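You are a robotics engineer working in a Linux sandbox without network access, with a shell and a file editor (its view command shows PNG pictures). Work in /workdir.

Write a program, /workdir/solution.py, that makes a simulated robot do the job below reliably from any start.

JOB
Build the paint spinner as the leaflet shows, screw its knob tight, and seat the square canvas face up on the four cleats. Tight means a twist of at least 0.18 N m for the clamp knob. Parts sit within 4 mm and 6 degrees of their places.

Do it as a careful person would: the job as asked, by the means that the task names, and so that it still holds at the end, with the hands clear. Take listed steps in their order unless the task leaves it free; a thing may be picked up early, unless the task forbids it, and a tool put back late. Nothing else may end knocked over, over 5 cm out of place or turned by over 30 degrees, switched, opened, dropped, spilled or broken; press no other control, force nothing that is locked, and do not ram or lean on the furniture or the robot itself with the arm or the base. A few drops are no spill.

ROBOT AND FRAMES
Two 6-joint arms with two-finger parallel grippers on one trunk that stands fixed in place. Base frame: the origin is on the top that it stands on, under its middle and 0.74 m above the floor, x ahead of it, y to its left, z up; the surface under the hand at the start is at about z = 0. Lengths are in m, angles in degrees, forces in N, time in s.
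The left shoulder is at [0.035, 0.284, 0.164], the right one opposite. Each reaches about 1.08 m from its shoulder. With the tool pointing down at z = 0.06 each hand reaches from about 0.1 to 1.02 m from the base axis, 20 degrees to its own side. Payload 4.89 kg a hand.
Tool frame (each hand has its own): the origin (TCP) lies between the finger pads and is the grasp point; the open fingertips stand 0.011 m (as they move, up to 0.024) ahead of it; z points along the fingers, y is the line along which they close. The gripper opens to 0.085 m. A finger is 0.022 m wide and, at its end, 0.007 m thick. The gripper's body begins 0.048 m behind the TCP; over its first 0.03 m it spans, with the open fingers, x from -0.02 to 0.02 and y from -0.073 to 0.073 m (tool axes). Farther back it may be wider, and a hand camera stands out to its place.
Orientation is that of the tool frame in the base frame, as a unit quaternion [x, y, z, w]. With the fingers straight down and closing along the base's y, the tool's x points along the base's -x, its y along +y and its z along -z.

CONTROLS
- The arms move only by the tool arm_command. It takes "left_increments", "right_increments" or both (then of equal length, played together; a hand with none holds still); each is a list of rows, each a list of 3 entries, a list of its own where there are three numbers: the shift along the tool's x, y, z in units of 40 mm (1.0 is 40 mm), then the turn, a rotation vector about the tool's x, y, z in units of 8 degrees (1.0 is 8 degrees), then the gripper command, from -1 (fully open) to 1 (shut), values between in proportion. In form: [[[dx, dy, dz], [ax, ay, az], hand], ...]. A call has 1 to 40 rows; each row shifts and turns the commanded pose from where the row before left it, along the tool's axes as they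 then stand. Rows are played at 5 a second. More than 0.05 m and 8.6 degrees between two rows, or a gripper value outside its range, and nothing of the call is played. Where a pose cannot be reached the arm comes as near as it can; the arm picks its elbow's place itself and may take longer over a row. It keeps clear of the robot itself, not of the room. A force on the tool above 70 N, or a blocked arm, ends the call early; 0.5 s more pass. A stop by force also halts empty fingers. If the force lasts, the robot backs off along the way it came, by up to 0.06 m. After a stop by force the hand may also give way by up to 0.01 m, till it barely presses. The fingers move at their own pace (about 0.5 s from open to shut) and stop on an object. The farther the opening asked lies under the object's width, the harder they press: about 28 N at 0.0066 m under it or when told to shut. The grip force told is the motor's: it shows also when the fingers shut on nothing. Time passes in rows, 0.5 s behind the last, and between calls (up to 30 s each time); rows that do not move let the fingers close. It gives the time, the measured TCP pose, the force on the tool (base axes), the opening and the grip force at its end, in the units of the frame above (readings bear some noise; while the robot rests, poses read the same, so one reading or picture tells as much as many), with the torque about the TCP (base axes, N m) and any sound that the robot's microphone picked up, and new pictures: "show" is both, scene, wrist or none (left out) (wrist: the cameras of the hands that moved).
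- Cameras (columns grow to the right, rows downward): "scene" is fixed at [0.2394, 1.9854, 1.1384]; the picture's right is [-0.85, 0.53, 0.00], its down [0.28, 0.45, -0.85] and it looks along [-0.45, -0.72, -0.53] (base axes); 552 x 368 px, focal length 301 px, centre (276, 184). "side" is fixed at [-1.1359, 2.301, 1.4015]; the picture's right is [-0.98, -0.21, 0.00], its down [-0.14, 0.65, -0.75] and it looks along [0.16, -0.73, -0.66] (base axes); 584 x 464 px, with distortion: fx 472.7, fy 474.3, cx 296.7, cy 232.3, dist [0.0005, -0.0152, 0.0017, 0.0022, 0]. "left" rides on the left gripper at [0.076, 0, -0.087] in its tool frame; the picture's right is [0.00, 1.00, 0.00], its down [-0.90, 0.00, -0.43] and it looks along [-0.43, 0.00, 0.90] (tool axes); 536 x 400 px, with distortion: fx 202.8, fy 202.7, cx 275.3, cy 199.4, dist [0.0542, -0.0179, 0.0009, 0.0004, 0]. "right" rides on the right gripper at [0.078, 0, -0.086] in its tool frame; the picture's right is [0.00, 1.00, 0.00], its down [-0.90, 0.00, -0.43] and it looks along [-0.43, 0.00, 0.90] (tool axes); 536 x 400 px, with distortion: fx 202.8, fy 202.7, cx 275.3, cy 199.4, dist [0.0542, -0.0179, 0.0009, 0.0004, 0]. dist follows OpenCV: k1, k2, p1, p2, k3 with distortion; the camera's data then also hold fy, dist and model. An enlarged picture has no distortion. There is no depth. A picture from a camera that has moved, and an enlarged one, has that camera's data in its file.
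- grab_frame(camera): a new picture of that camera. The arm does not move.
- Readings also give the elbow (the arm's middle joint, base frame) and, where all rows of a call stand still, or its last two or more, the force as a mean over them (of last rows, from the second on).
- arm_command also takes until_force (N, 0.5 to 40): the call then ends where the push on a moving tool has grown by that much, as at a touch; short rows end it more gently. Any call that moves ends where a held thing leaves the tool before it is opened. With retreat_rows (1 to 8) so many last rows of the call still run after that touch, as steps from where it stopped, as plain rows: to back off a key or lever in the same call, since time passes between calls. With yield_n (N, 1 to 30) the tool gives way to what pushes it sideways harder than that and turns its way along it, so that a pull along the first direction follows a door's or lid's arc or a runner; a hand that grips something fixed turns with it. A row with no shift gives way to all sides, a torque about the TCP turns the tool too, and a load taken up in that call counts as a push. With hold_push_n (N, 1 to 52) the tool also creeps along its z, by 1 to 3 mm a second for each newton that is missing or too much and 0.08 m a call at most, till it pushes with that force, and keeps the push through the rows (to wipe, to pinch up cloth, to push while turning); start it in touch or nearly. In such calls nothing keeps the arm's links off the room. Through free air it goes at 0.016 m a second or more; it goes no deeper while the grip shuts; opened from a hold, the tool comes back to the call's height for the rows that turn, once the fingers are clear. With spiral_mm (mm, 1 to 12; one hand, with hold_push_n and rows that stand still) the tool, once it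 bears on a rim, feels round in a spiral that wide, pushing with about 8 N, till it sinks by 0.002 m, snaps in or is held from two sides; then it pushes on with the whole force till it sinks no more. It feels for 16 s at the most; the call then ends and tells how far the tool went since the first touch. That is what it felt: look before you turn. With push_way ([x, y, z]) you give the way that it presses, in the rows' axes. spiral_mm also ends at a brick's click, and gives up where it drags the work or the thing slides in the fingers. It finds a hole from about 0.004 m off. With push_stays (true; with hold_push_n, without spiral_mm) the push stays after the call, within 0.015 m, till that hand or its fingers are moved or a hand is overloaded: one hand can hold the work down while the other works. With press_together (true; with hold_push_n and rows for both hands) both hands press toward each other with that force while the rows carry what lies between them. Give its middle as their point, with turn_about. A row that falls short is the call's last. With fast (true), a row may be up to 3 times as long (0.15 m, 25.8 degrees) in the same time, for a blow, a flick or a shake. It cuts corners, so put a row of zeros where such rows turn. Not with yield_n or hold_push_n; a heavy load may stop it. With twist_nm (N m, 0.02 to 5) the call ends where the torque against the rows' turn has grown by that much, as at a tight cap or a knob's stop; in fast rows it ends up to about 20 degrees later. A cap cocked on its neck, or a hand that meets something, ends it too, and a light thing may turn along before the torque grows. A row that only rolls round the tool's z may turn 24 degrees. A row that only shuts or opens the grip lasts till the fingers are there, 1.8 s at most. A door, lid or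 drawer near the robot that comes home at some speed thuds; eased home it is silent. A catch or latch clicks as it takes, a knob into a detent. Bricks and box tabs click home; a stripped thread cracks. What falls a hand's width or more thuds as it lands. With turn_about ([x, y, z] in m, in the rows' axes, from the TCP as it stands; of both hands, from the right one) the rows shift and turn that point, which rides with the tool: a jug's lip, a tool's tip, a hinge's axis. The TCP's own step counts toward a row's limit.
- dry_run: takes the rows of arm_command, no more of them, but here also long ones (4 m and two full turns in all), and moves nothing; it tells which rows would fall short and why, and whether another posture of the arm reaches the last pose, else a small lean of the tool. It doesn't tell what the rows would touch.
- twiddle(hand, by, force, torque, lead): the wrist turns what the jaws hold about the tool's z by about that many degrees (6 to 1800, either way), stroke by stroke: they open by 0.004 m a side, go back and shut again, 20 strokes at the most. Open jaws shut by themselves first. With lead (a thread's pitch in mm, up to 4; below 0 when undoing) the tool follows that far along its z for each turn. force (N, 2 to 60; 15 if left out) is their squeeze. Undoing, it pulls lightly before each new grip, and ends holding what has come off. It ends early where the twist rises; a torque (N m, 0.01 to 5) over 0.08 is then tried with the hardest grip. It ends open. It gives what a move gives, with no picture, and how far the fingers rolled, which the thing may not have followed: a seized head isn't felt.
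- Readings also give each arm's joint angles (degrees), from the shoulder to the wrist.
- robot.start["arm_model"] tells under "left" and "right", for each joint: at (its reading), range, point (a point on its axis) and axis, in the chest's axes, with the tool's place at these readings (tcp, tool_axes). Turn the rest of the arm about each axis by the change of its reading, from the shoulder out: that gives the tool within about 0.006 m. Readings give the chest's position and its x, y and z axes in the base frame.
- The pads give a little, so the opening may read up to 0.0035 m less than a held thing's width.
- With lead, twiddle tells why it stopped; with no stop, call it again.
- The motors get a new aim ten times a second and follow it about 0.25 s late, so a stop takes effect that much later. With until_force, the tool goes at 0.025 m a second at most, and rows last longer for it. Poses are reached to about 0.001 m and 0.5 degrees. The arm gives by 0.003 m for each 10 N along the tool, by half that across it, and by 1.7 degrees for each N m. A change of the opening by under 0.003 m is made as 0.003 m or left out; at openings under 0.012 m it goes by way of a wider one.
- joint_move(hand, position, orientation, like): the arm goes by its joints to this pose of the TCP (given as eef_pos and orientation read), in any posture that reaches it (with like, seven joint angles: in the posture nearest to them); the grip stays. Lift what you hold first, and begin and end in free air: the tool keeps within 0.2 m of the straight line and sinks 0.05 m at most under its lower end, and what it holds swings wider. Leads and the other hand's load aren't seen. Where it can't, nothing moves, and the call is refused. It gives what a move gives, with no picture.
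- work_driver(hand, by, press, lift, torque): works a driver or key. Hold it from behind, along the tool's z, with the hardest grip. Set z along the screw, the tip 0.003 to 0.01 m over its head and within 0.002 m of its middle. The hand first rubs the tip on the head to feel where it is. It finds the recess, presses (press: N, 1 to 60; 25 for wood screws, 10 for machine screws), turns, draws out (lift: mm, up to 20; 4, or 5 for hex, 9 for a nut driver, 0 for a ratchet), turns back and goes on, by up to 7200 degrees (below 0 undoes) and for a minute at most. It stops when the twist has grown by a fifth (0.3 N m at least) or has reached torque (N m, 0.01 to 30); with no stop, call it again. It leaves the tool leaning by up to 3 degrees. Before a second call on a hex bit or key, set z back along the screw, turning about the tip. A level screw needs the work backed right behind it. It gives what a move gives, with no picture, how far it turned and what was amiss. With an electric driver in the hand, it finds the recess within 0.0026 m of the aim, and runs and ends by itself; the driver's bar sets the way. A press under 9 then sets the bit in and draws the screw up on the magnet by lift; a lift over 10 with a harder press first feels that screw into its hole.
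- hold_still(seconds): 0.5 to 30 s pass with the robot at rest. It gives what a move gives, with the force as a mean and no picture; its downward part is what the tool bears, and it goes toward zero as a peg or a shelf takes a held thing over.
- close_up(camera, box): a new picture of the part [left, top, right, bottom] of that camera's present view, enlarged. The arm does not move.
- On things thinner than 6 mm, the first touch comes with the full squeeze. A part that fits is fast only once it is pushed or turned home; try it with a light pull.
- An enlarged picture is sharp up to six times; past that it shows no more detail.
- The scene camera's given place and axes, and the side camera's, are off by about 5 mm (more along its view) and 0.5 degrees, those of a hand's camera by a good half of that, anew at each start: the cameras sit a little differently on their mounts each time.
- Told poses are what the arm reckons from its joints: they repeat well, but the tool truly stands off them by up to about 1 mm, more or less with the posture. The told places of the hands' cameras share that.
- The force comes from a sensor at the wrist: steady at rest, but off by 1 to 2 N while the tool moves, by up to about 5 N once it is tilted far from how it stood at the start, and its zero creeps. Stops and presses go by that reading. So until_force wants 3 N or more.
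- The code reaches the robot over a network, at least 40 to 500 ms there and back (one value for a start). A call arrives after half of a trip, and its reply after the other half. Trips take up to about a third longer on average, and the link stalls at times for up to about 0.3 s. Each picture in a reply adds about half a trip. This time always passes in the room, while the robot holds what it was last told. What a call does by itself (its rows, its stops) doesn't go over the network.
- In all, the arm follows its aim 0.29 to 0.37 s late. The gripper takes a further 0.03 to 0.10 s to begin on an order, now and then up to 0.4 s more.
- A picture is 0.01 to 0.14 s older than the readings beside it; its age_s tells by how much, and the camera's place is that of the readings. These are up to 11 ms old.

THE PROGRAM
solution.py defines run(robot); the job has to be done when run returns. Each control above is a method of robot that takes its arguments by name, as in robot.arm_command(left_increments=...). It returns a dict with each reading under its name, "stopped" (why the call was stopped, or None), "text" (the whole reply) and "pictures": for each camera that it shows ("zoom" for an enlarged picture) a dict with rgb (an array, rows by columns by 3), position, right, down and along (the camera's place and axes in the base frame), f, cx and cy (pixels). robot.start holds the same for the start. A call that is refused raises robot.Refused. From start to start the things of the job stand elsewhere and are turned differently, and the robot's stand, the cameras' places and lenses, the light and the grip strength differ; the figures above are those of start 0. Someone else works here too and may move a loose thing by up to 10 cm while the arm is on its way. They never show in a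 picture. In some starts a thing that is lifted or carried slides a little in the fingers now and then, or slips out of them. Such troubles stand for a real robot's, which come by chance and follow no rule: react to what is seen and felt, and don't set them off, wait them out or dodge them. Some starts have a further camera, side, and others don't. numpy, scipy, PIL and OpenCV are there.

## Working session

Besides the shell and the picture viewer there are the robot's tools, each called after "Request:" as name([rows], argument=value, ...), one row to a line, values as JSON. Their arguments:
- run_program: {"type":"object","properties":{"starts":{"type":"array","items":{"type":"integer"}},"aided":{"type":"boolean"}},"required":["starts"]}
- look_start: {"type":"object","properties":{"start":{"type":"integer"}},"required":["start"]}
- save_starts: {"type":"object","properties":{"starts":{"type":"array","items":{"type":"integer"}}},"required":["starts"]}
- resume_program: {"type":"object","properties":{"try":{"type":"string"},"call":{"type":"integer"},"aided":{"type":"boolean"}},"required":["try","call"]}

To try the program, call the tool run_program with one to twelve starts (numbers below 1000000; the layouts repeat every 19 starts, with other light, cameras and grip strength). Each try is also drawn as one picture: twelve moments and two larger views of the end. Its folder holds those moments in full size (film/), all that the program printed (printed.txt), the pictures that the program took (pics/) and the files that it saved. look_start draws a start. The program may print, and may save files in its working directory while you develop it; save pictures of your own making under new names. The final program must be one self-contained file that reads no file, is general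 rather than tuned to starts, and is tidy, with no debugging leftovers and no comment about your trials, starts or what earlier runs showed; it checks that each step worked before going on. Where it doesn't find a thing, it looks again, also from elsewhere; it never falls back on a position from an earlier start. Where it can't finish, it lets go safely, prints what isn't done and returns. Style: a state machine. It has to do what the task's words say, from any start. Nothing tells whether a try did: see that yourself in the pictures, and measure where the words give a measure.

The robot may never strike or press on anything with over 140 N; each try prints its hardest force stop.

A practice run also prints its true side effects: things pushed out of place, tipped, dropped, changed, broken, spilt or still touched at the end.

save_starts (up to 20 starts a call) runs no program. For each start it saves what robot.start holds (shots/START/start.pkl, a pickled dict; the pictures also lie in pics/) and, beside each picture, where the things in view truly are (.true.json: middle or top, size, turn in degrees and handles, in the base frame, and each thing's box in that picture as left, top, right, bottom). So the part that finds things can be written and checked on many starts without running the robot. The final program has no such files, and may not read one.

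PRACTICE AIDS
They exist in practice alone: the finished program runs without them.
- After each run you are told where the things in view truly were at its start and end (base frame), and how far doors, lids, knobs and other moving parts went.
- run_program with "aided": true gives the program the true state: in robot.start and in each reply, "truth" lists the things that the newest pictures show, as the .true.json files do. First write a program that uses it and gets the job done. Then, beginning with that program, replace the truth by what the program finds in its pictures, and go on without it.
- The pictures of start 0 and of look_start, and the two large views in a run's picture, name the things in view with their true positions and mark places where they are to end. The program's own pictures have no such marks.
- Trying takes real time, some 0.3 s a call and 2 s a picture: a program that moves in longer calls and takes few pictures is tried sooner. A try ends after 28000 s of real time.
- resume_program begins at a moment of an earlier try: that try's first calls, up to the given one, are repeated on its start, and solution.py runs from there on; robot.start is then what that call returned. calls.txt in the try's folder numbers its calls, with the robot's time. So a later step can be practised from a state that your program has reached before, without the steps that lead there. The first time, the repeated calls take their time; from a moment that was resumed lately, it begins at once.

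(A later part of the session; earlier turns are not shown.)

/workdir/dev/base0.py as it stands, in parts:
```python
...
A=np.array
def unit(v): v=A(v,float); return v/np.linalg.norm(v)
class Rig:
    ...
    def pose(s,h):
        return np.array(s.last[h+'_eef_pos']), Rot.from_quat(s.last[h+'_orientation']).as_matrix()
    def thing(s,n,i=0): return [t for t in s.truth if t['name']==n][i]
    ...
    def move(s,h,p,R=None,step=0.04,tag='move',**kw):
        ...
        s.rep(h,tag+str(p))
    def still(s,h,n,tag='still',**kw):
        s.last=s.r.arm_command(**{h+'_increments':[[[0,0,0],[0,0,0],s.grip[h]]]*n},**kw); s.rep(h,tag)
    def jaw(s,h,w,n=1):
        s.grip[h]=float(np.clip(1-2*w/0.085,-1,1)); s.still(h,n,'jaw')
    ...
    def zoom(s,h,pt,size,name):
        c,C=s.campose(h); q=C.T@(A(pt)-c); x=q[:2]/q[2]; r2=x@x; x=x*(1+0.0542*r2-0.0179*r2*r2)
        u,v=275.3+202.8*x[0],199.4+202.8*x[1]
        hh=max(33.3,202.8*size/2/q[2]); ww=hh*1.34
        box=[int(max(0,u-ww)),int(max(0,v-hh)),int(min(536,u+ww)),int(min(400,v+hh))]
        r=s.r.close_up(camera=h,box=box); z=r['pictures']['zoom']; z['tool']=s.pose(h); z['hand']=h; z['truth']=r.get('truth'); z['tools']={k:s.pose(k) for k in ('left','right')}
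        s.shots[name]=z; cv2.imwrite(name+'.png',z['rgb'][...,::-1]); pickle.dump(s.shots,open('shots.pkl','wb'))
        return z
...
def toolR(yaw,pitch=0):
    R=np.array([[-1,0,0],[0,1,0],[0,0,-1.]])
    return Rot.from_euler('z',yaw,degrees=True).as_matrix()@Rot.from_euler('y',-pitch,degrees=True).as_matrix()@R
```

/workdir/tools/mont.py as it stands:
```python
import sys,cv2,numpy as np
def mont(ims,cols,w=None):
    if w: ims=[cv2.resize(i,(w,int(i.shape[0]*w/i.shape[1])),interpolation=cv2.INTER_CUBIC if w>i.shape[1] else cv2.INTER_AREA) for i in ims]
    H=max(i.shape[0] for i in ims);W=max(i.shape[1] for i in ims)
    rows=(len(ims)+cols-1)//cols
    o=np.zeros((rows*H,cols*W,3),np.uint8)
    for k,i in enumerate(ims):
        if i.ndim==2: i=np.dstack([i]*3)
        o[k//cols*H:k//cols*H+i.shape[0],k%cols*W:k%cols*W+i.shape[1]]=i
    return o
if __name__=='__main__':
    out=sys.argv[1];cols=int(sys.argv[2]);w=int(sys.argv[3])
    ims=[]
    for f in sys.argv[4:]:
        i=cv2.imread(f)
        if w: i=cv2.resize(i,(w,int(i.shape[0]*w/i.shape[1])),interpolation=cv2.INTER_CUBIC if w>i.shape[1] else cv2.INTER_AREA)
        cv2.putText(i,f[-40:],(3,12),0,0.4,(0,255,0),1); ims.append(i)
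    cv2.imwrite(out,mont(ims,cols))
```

Request:
run_program(starts=[1], aided=true)

```text
start 1: the program ran to its end; ended at 250 s after 125 calls; force stops 0; side effects: sp canvas is still touched; picture: runs/006_start1/film.png
truly, at the start (base frame, m): spinner foot middle [0.379, -0.049, 0.037], turned 92.0 degrees; thrust bearing middle [0.308, -0.15, 0.014], turned 74.0 degrees; spinner hub middle [0.207, -0.002, 0.039], turned -85.0 degrees; lower arm middle [0.344, 0.205, 0.015], turned 91.0 degrees; upper arm middle [0.429, 0.235, 0.015], turned -105.0 degrees; brass washer middle [0.245, -0.215, 0.019], turned -90.0 degrees; canvas cleat middle [0.401, -0.191, 0.033], turned 167.0 degrees; canvas cleat middle [0.318, -0.419, 0.033], turned -146.0 degrees; canvas cleat middle [0.457, -0.387, 0.033], turned 89.0 degrees; canvas cleat middle [0.403, -0.261, 0.033], turned 82.0 degrees; square canvas middle [0.44, -0.285, 0.085], turned -90.0 degrees; clamp knob middle [0.098, -0.03, 0.008], turned -107.0 degrees; spinner leaflet middle [0.633, -0.065, 0.133], turned -90.0 degrees; spinner board middle [0.355, -0.035, 0.017], turned -90.0 degrees
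truly, at the end (base frame, m): spinner foot middle [0.379, -0.049, 0.037], turned 92.0 degrees; thrust bearing middle [0.308, -0.149, 0.014], turned 67.0 degrees; spinner hub middle [0.208, -0.002, 0.039], turned -79.0 degrees; lower arm middle [0.347, 0.204, 0.015], turned 92.0 degrees; upper arm middle [0.429, 0.235, 0.015], turned -105.0 degrees; brass washer middle [0.245, -0.215, 0.019], turned -90.0 degrees; canvas cleat middle [0.401, -0.191, 0.033], turned 167.0 degrees; canvas cleat middle [0.319, -0.418, 0.033], turned -146.0 degrees; canvas cleat middle [0.457, -0.387, 0.033], turned 89.0 degrees; canvas cleat middle [0.403, -0.261, 0.033], turned 82.0 degrees; square canvas middle [0.42, -0.083, 0.397], turned 0.0 degrees; clamp knob middle [0.098, -0.029, 0.008], turned -108.0 degrees; spinner board middle [0.355, -0.035, 0.017], turned -90.0 degrees; spinner leaflet middle [0.633, -0.065, 0.133], turned -90.0 degrees
02] F [0.0, 0.6, -0.4] T [-0.09, -0.01, -0.01] w 0.0 27.4 None []
move[ 0.22  -0.15   0.015] right t 217.6 [0.2203, -0.1499, 0.0329] [0.0, 1.0, 0.003, -0.002] F [0.4, 0.2, 0.2] T [-0.04, 0.06, 0.0] w 0.0 26.5 stopped in row 14 (right hand): the force on the tool changed by as much as was asked; the commanded pose now lies on the row's line, as far along as the tool got ["stopped in row 14 (right hand): the force on the tool changed by as much as was asked; the commanded pose now lies on the row's line, as far along as the tool got"]
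still right t 219.2 [0.2204, -0.1499, 0.0328] [0.0, 1.0, 0.003, -0.002] F [0.3, 0.3, 0.4] T [-0.05, 0.04, 0.0] w 0.0 26.3 None []
still right t 220.9 [0.2204, -0.1499, 0.0328] [0.0, 1.0, 0.003, -0.002] F [0.3, 0.1, 0.8] T [-0.03, 0.05, 0.0] w 0.0 26.3 None []
move[ 0.22 -0.15  0.25] right t 223.0 [0.219, -0.1505, 0.2503] [0.0, 1.0, 0.001, 0.0] F [0.3, 0.3, -0.4] T [-0.05, 0.04, 0.0] w 0.0 25.9 None []
move[ 0.44  -0.285  0.25 ] right t 226.4 [0.4402, -0.2843, 0.2516] [0.708, -0.706, 0.002, 0.0] F [0.0, 0.3, -0.2] T [-0.06, -0.01, -0.01] w 0.0 27.1 None []
jaw right t 228.0 [0.44, -0.2842, 0.2516] [0.707, -0.707, 0.004, 0.0] F [-0.1, 0.4, -0.4] T [-0.08, -0.02, 0.0] w 0.0495 0.0 None []
move[ 0.44  -0.285  0.16 ] right t 229.6 [0.4401, -0.2842, 0.1602] [-0.707, 0.707, -0.001, -0.003] F [0.6, 0.1, 0.2] T [-0.01, 0.08, -0.01] w 0.0495 0.1 None []
jaw right t 231.2 [0.4399, -0.2852, 0.1602] [0.707, -0.707, -0.002, -0.001] F [0.3, 0.4, 0.1] T [-0.09, 0.0, 0.0] w 0.0168 36.6 None []
move[ 0.44  -0.285  0.3  ] right t 233.6 [0.4404, -0.2842, 0.3001] [0.707, -0.707, 0.002, 0.002] F [0.1, 0.2, -1.1] T [-0.04, 0.0, -0.01] w 0.0168 36.7 None []
move[ 0.4194 -0.0832  0.4724] right t 236.0 [0.4185, -0.0827, 0.4729] [-0.707, 0.707, 0.001, -0.001] F [0.0, 0.2, -1.3] T [-0.03, 0.0, 0.0] w 0.0168 36.6 None []
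move[ 0.4194 -0.0832  0.4724] right t 240.0 [0.4196, -0.0842, 0.4728] [-0.002, 1.0, 0.002, 0.0] F [0.2, 0.0, -1.1] T [-0.02, 0.01, -0.01] w 0.0168 36.8 None []
move[ 0.4194 -0.0832  0.4724] right t 244.0 [0.4197, -0.0824, 0.4727] [-0.706, 0.708, -0.001, 0.001] F [0.3, 0.1, -1.0] T [-0.02, 0.03, -0.01] w 0.0168 36.9 None []
move[ 0.4194 -0.0832  0.4724] right t 246.4 [0.42, -0.0833, 0.4727] [0.94, -0.341, -0.001, -0.001] F [0.0, -0.2, -0.6] T [0.01, 0.0, -0.01] w 0.0168 37.7 None []
move[ 0.4194 -0.0832  0.4724] right t 249.1 [0.4189, -0.0836, 0.4726] [1.0, 0.001, -0.001, 0.0] F [0.6, 0.4, -1.0] T [-0.05, 0.09, -0.01] w 0.0168 36.1 None []
```

```bash
cd /workdir; r=runs/006_start1; grep -E "stopped|jaw|reach" $r/printed.txt | cut -c1-150 | sed -E 's/\[[-0-9., ]*\] F/F/; s/T \[[^]]*\]//' ; python3 - <<'E'
import pickle,cv2,numpy as np,sys
sys.path.insert(0,'tools')
from mont import mont
S=pickle.load(open('runs/006_start1/shots.pkl','rb'))
ims=[]
for n,sz in (('hub',0.08),('cleat',0.06),('knob',0.05),('bearing',0.05)):
    z=S[n+'_prof']; p,R=z['tools']['right']
    t=[x for x in z['truth'] if n in x['name'] and x['centre'][2]>0.2][0]; print(n,t,p,z['position'])
    c=np.array(t['centre']); N=800; k=sz/N
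    u,v=np.meshgrid((np.arange(N)-N/2)*k,(np.arange(N)-N/2)*k)
    P=c+np.stack([-u,0*u,-v],-1)-z['position']
    d=P@z['along']; im=cv2.remap(z['rgb'][...,::-1],(z['cx']+z['f']*(P@z['right'])/d).astype('f4'),(z['cy']+z['f']*(P@z['down'])/d).astype('f4'),cv2.INTER_CUBIC)
    im=(255*(im/255.)**0.7).astype('u1')
    for m in range(-40,41):
        x=int(N/2+m*0.001/k)
        if m%5==0:
            ov=im.copy();cv2.line(ov,(x,0),(x,N),(0,255,0),1);cv2.line(ov,(0,x),(N,x),(0,255,0),1);im=cv2.addWeighted(ov,.3,im,.7,0)
            cv2.putText(im,str(m),(x+2,12),0,.4,(255,0,0));cv2.putText(im,str(-m),(2,x-2),0,.4,(255,0,0))
    ims.append(im)
cv2.imwrite('pics/m1.png',mont(ims,2))
E
python3 tools/mont.py pics/m2.png 4 450 $r/*_under.png $r/*_held.png $r/canvas_[abcr]*.png
```

```text
jaw right t 13.3 [0.2068, -0.0019, 0.25] F [-0.2, -0.6, 0.3]  w 0.0304 0.0 None []
jaw right t 20.3 [0.2066, -0.0024, 0.0754] F [0.1, 0.0, 0.4]  w 0.0076 37.3 None []
move[ 0.207 -0.002  0.07 ] right t 41.8 [0.2074, -0.0011, 0.0755] F [0.3, 0.1, 0.5]  w 0.0076 37.5 st
jaw right t 43.2 [0.2074, -0.0011, 0.0755] F [0.1, 0.0, 0.2]  w 0.0304 0.0 None []
jaw right t 49.6 [0.318, -0.4176, 0.249] F [-0.2, 0.4, -0.1]  w 0.0304 0.0 None []
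jaw right t 56.6 [0.3179, -0.4194, 0.0736] F [-0.5, -0.3, 0.2]  w 0.0099 36.8 None []
move[ 0.318 -0.419  0.069] right t 78.3 [0.3185, -0.4193, 0.0737] F [0.0, -0.3, 0.6]  w 0.0099 37.1 st
jaw right t 79.7 [0.3184, -0.4192, 0.0737] F [-0.1, -0.4, 0.4]  w 0.0304 0.1 None []
jaw right t 86.5 [0.0983, -0.0307, 0.2503] F [0.0, -0.6, -0.1]  w 0.0505 0.1 None []
jaw right t 95.1 [0.098, -0.0298, 0.0333] F [-0.1, -0.4, 0.3]  w 0.0333 36.8 None []
move[ 0.098 -0.03   0.029] right t 117.7 [0.0983, -0.029, 0.0332] F [0.5, 0.1, 0.9]  w 0.0333 36.1 st
jaw right t 119.1 [0.0982, -0.029, 0.0332] F [0.1, 0.0, 0.7]  w 0.0505 0.0 None []
jaw right t 124.9 [0.3083, -0.1503, 0.2501] F [-0.1, 0.3, 0.5]  w 0.0505 0.1 None []
jaw right t 133.2 [0.3082, -0.1498, 0.036] F [0.4, -0.1, 0.2]  w 0.0297 36.4 None []
move[ 0.308 -0.15   0.031] right t 154.7 [0.3084, -0.1495, 0.0385] F [0.0, -0.1, 0.5]  w 0.0297 36.8 stopp
jaw right t 156.1 [0.3084, -0.1495, 0.0384] F [-0.3, 0.1, 0.2]  w 0.0495 0.1 None []
jaw right t 161.9 [0.2207, -0.1496, 0.0451] F [0.6, -0.2, 0.4]  w 0.0851 0.1 None []
move[ 0.22  -0.15   0.015] right t 168.3 [0.2209, -0.1491, 0.0202] F [-0.1, 0.1, 0.5]  w 0.0851 0.0 s
jaw right t 174.2 [0.22, -0.1502, 0.0447] F [0.1, 0.5, 0.0]  w 0.0604 0.1 None []
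move[ 0.22  -0.15   0.015] right t 178.9 [0.2205, -0.1497, 0.0282] F [0.1, 0.8, 0.6]  w 0.0604 0.2 s
jaw right t 184.8 [0.219, -0.1501, 0.0446] F [0.1, 0.3, -0.1]  w 0.0452 0.0 None []
move[ 0.22  -0.15   0.015] right t 189.0 [0.2189, -0.1504, 0.031] F [0.4, 0.2, 0.8]  w 0.0452 0.2 stoppe
jaw right t 194.9 [0.2202, -0.1503, 0.0456] F [0.3, 0.1, -0.1]  w 0.0304 0.1 None []
move[ 0.22  -0.15   0.015] right t 198.7 [0.2207, -0.1497, 0.0327] F [0.2, 0.1, 0.7]  w 0.0304 0.0 st
jaw right t 204.5 [0.2197, -0.1505, 0.0453] F [0.1, 0.1, -0.1]  w 0.0152 0.0 None []
move[ 0.22  -0.15   0.015] right t 208.1 [0.2199, -0.15, 0.0334] F [0.1, 0.2, 0.5]  w 0.0152 0.0 stopp
jaw right t 213.9 [0.2198, -0.1503, 0.0448] F [0.0, 0.6, -0.4]  w 0.0 27.4 None []
move[ 0.22  -0.15   0.015] right t 217.6 [0.2203, -0.1499, 0.0329] F [0.4, 0.2, 0.2]  w 0.0 26.5 stopped
jaw right t 228.0 [0.44, -0.2842, 0.2516] F [-0.1, 0.4, -0.4]  w 0.0495 0.0 None []
jaw right t 231.2 [0.4399, -0.2852, 0.1602] F [0.3, 0.4, 0.1]  w 0.0168 36.6 None []
hub {'name': 'spinner hub', 'centre': [0.419, -0.033, 0.396], 'size': [0.058, 0.058, 0.059], 'yaw': 8.0, 'tilt': 0, 'foot_top_z': [0.366, 0.425]} [ 0.4189 -0.0336  0.4331] [0.4204 0.1664 0.3972]
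cleat {'name': 'canvas cleat', 'centre': [0.419, -0.033, 0.398], 'size': [0.027, 0.027, 0.048], 'yaw': -56.0, 'tilt': 1, 'foot_top_z': [0.373, 0.422]} [ 0.4186 -0.0324  0.4387] [0.4204 0.1666 0.3972]
knob {'name': 'clamp knob', 'centre': [0.42, -0.034, 0.398], 'size': [0.035, 0.035, 0.016], 'yaw': -18.0, 'tilt': 0, 'foot_top_z': [0.39, 0.406]} [ 0.4207 -0.0336  0.4234] [0.4204 0.1664 0.3972]
bearing {'name': 'thrust bearing', 'centre': [0.42, -0.032, 0.394], 'size': [0.032, 0.032, 0.01], 'yaw': 157.0, 'tilt': 1, 'foot_top_z': [0.389, 0.4]} [ 0.4198 -0.0324  0.4184] [0.4205 0.1665 0.3972]
```

View /workdir/pics/m1.png

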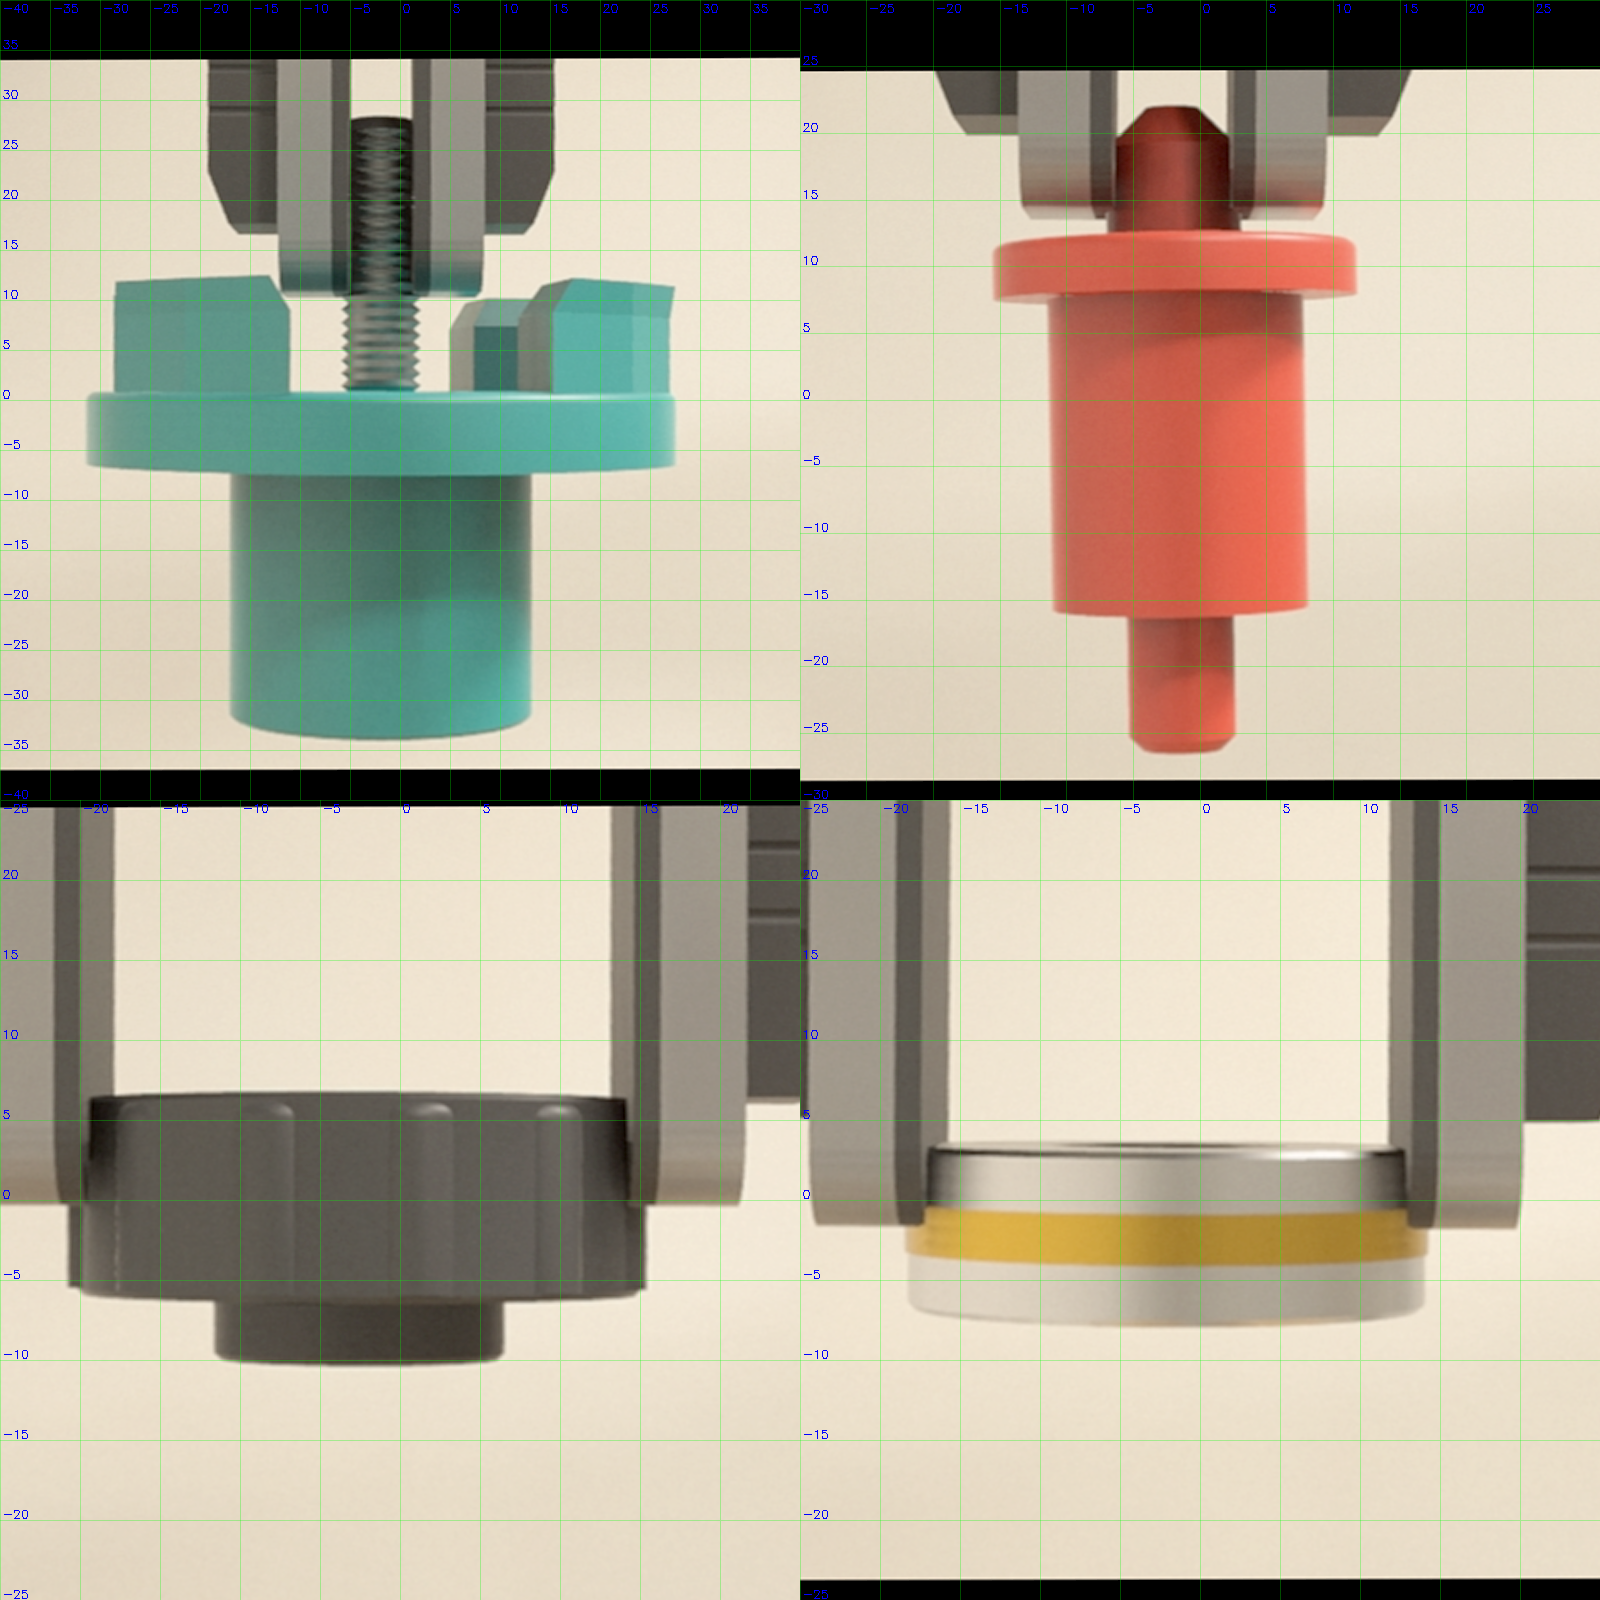

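View /workdir/pics/m2.png

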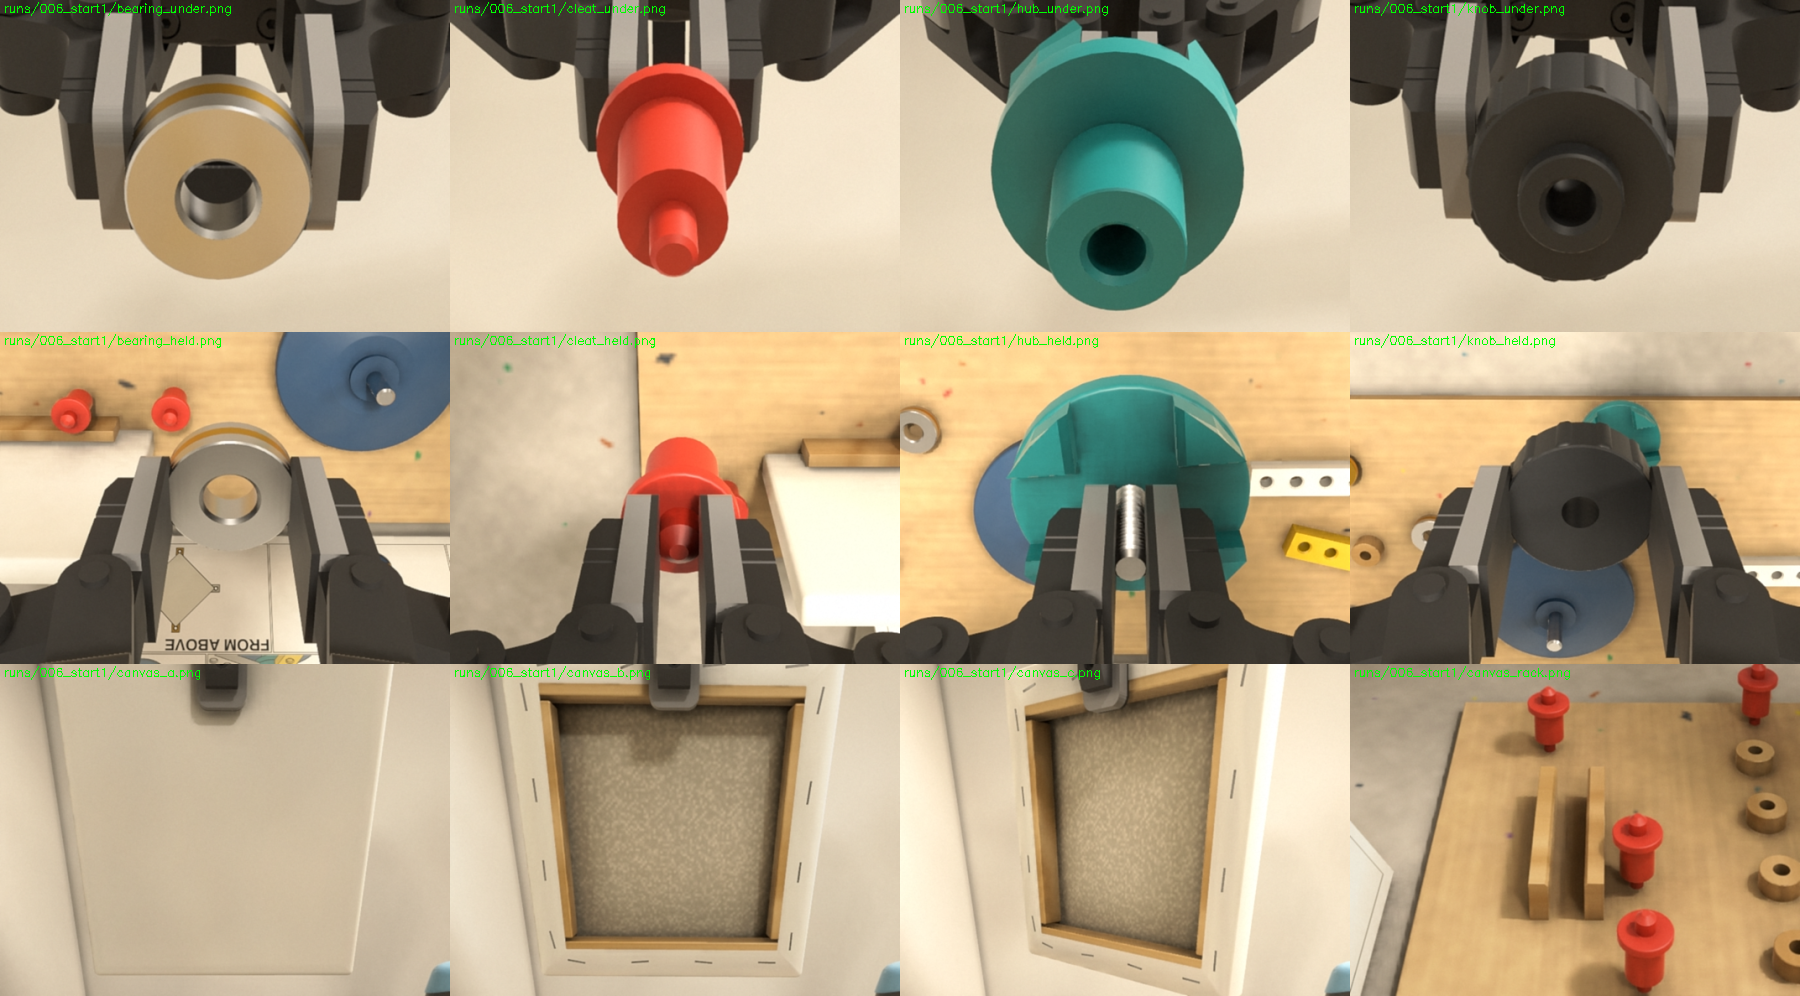

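```bash
cd /workdir
python3 - <<'E'
s=open('/workdir/dev/base0.py').read()
s=s.replace("def unit(v)","LOG=open('log.txt','w',buffering=1)\n_p=print\ndef print(*a): _p(*a,file=LOG)\ndef unit(v)")
s=s.replace("    def still(s","""    def settle(s,h,p,R):
        for i in range(4):
            s.move(h,p,R,tag='settle')
            if np.linalg.norm(s.pose(h)[0]-p)<0.0002: break
    def see(s,n,near=None):
        r=s.r.grab_frame(camera='scene'); L=[t for t in r['truth'] if t['name']==n]
        if not L:
            for c in ('left','right'): L+=[t for t in s.r.grab_frame(camera=c)['truth'] if t['name']==n]
        if not L: print('unseen',n); return None
        t=L[0] if near is None else min(L,key=lambda t:np.linalg.norm(A(t['centre'])-near)); print(t); return t
    def still(s""")
open('/workdir/dev/base0.py','w').write(s)
E
cat dev/base0.py > solution.py; cat >> solution.py <<'E'
def run(robot):
    g=Rig(robot)
    g.move('right',[0.35,-0.3,0.3],toolR(0))
    g.move('left',[0.35,0.3,0.3],toolR(0))
    F=A(g.thing('spinner foot')['centre'])[:2]
    def pick(h,xy,z,yaw,w):
        g.move(h,[*xy,0.2],toolR(yaw)); g.jaw(h,w); g.settle(h,[*xy,z+0.04],toolR(yaw)); g.move(h,[*xy,z],toolR(yaw),step=0.01); g.jaw(h,0); zz=g.pose(h)[0][2]
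        g.move(h,[*xy,0.2],toolR(yaw)); return zz
    def put(h,xy,ztop,zend,yaw,w,nm,tz):
        R=toolR(yaw)
        g.move(h,[*xy,0.2],R); g.settle(h,A([*xy,ztop+0.012])-R[:,0]*0.03,R); g.zoom(h,[*F,tz],0.09,nm+'_hover')
        g.settle(h,[*xy,ztop+0.004],R)
        g.move(h,[*xy,zend-0.004],R,step=0.002,until_force=4)
        if g.pose(h)[0][2]>ztop-0.004:
            g.still(h,5,hold_push_n=8,spiral_mm=3)
            p=g.pose(h)[0]
            g.move(h,[*p[:2],zend-0.004],R,step=0.002,until_force=6)
        g.still(h,3);g.jaw(h,w); g.move(h,g.pose(h)[0]+[0,0,0.05],R); g.zoom(h,[*F,tz],0.09,nm+'_done'); g.move(h,[*xy,0.2],R)
    h='right'
    t=g.see('thrust bearing'); z=pick(h,t['centre'][:2],0.0345,0,0.05)-0.009
    put(h,F,0.065+z,0.033+z,0,0.05,'bearing',0.06); b=g.see('thrust bearing')
    t=g.see('spinner hub'); z=pick(h,t['centre'][:2],0.052,t['yaw']+90,0.08)-0.009
    put(h,F,0.065+z,0.043+z,0,0.08,'hub',0.065); hb=g.see('spinner hub')
    g.move('right',[0.35,-0.3,0.3],toolR(0))
    h='left'; top=hb['foot_top_z'][1]
    for n,dy in (('lower arm',0),('upper arm',90)):
        t=g.see(n); yaw=t['yaw']%180; off=0.045
        z=pick(h,A(t['centre'][:2])-toolR(yaw)[:2,0]*off,0.035,yaw,0.04)-0.009
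        hb=g.see('spinner hub'); yaw=(hb['yaw']+45)%90-45+dy
        put(h,F-toolR(yaw)[:2,0]*off,top+z,top-0.0275+z,yaw,0.04,n[:5],top-0.01); g.see(n)
    g.move('left',[0.35,0.3,0.3],toolR(0))
    h='right'
    t=g.see('brass washer'); z=pick(h,t['centre'][:2],0.040,0,0.05)-0.017
    put(h,F,top+z,top-0.0155+z,45,0.05,'washer',top); g.see('brass washer')
    t=g.see('clamp knob'); z=pick(h,t['centre'][:2],0.029,0,0.055)
    g.move(h,[*F,0.2],toolR(0)); g.settle(h,[*F,top+z+0.004],toolR(0))
E
```

```text
(no output)
```

Request:
run_program(starts=[1], aided=true)

```text
start 1: the program ran to its end; ended at 235 s after 154 calls; force stops 0; side effects: sp knob is still touched; picture: runs/007_start1/film.png
truly, at the start (base frame, m): spinner foot middle [0.379, -0.049, 0.037], turned 92.0 degrees; thrust bearing middle [0.308, -0.15, 0.014], turned 74.0 degrees; spinner hub middle [0.207, -0.002, 0.039], turned -85.0 degrees; lower arm middle [0.344, 0.205, 0.015], turned 91.0 degrees; upper arm middle [0.429, 0.235, 0.015], turned -105.0 degrees; brass washer middle [0.245, -0.215, 0.019], turned -90.0 degrees; canvas cleat middle [0.401, -0.191, 0.033], turned 167.0 degrees; canvas cleat middle [0.318, -0.419, 0.033], turned -146.0 degrees; canvas cleat middle [0.457, -0.387, 0.033], turned 89.0 degrees; canvas cleat middle [0.403, -0.261, 0.033], turned 82.0 degrees; square canvas middle [0.44, -0.285, 0.085], turned -90.0 degrees; clamp knob middle [0.098, -0.03, 0.008], turned -107.0 degrees; spinner leaflet middle [0.633, -0.065, 0.133], turned -90.0 degrees; spinner board middle [0.355, -0.035, 0.017], turned -90.0 degrees
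truly, at the end (base frame, m): spinner foot middle [0.379, -0.049, 0.037], turned 92.0 degrees; thrust bearing middle [0.379, -0.049, 0.038], turned 67.0 degrees; spinner hub middle [0.379, -0.049, 0.073], turned -90.0 degrees; lower arm middle [0.378, -0.049, 0.081], turned -1.0 degrees; upper arm middle [0.379, -0.049, 0.086], turned -90.0 degrees; brass washer middle [0.379, -0.049, 0.094], turned -45.0 degrees; canvas cleat middle [0.401, -0.191, 0.033], turned 167.0 degrees; canvas cleat middle [0.318, -0.419, 0.033], turned -146.0 degrees; canvas cleat middle [0.457, -0.387, 0.033], turned 89.0 degrees; canvas cleat middle [0.403, -0.261, 0.033], turned 82.0 degrees; square canvas middle [0.44, -0.285, 0.085], turned -90.0 degrees; clamp knob middle [0.38, -0.049, 0.114], turned -109.0 degrees; spinner board middle [0.355, -0.035, 0.017], turned -90.0 degrees; spinner leaflet middle [0.633, -0.065, 0.133], turned -90.0 degrees; mailer leaflet middle [0.624, 0.485, 0.133], turned -90.0 degrees
```

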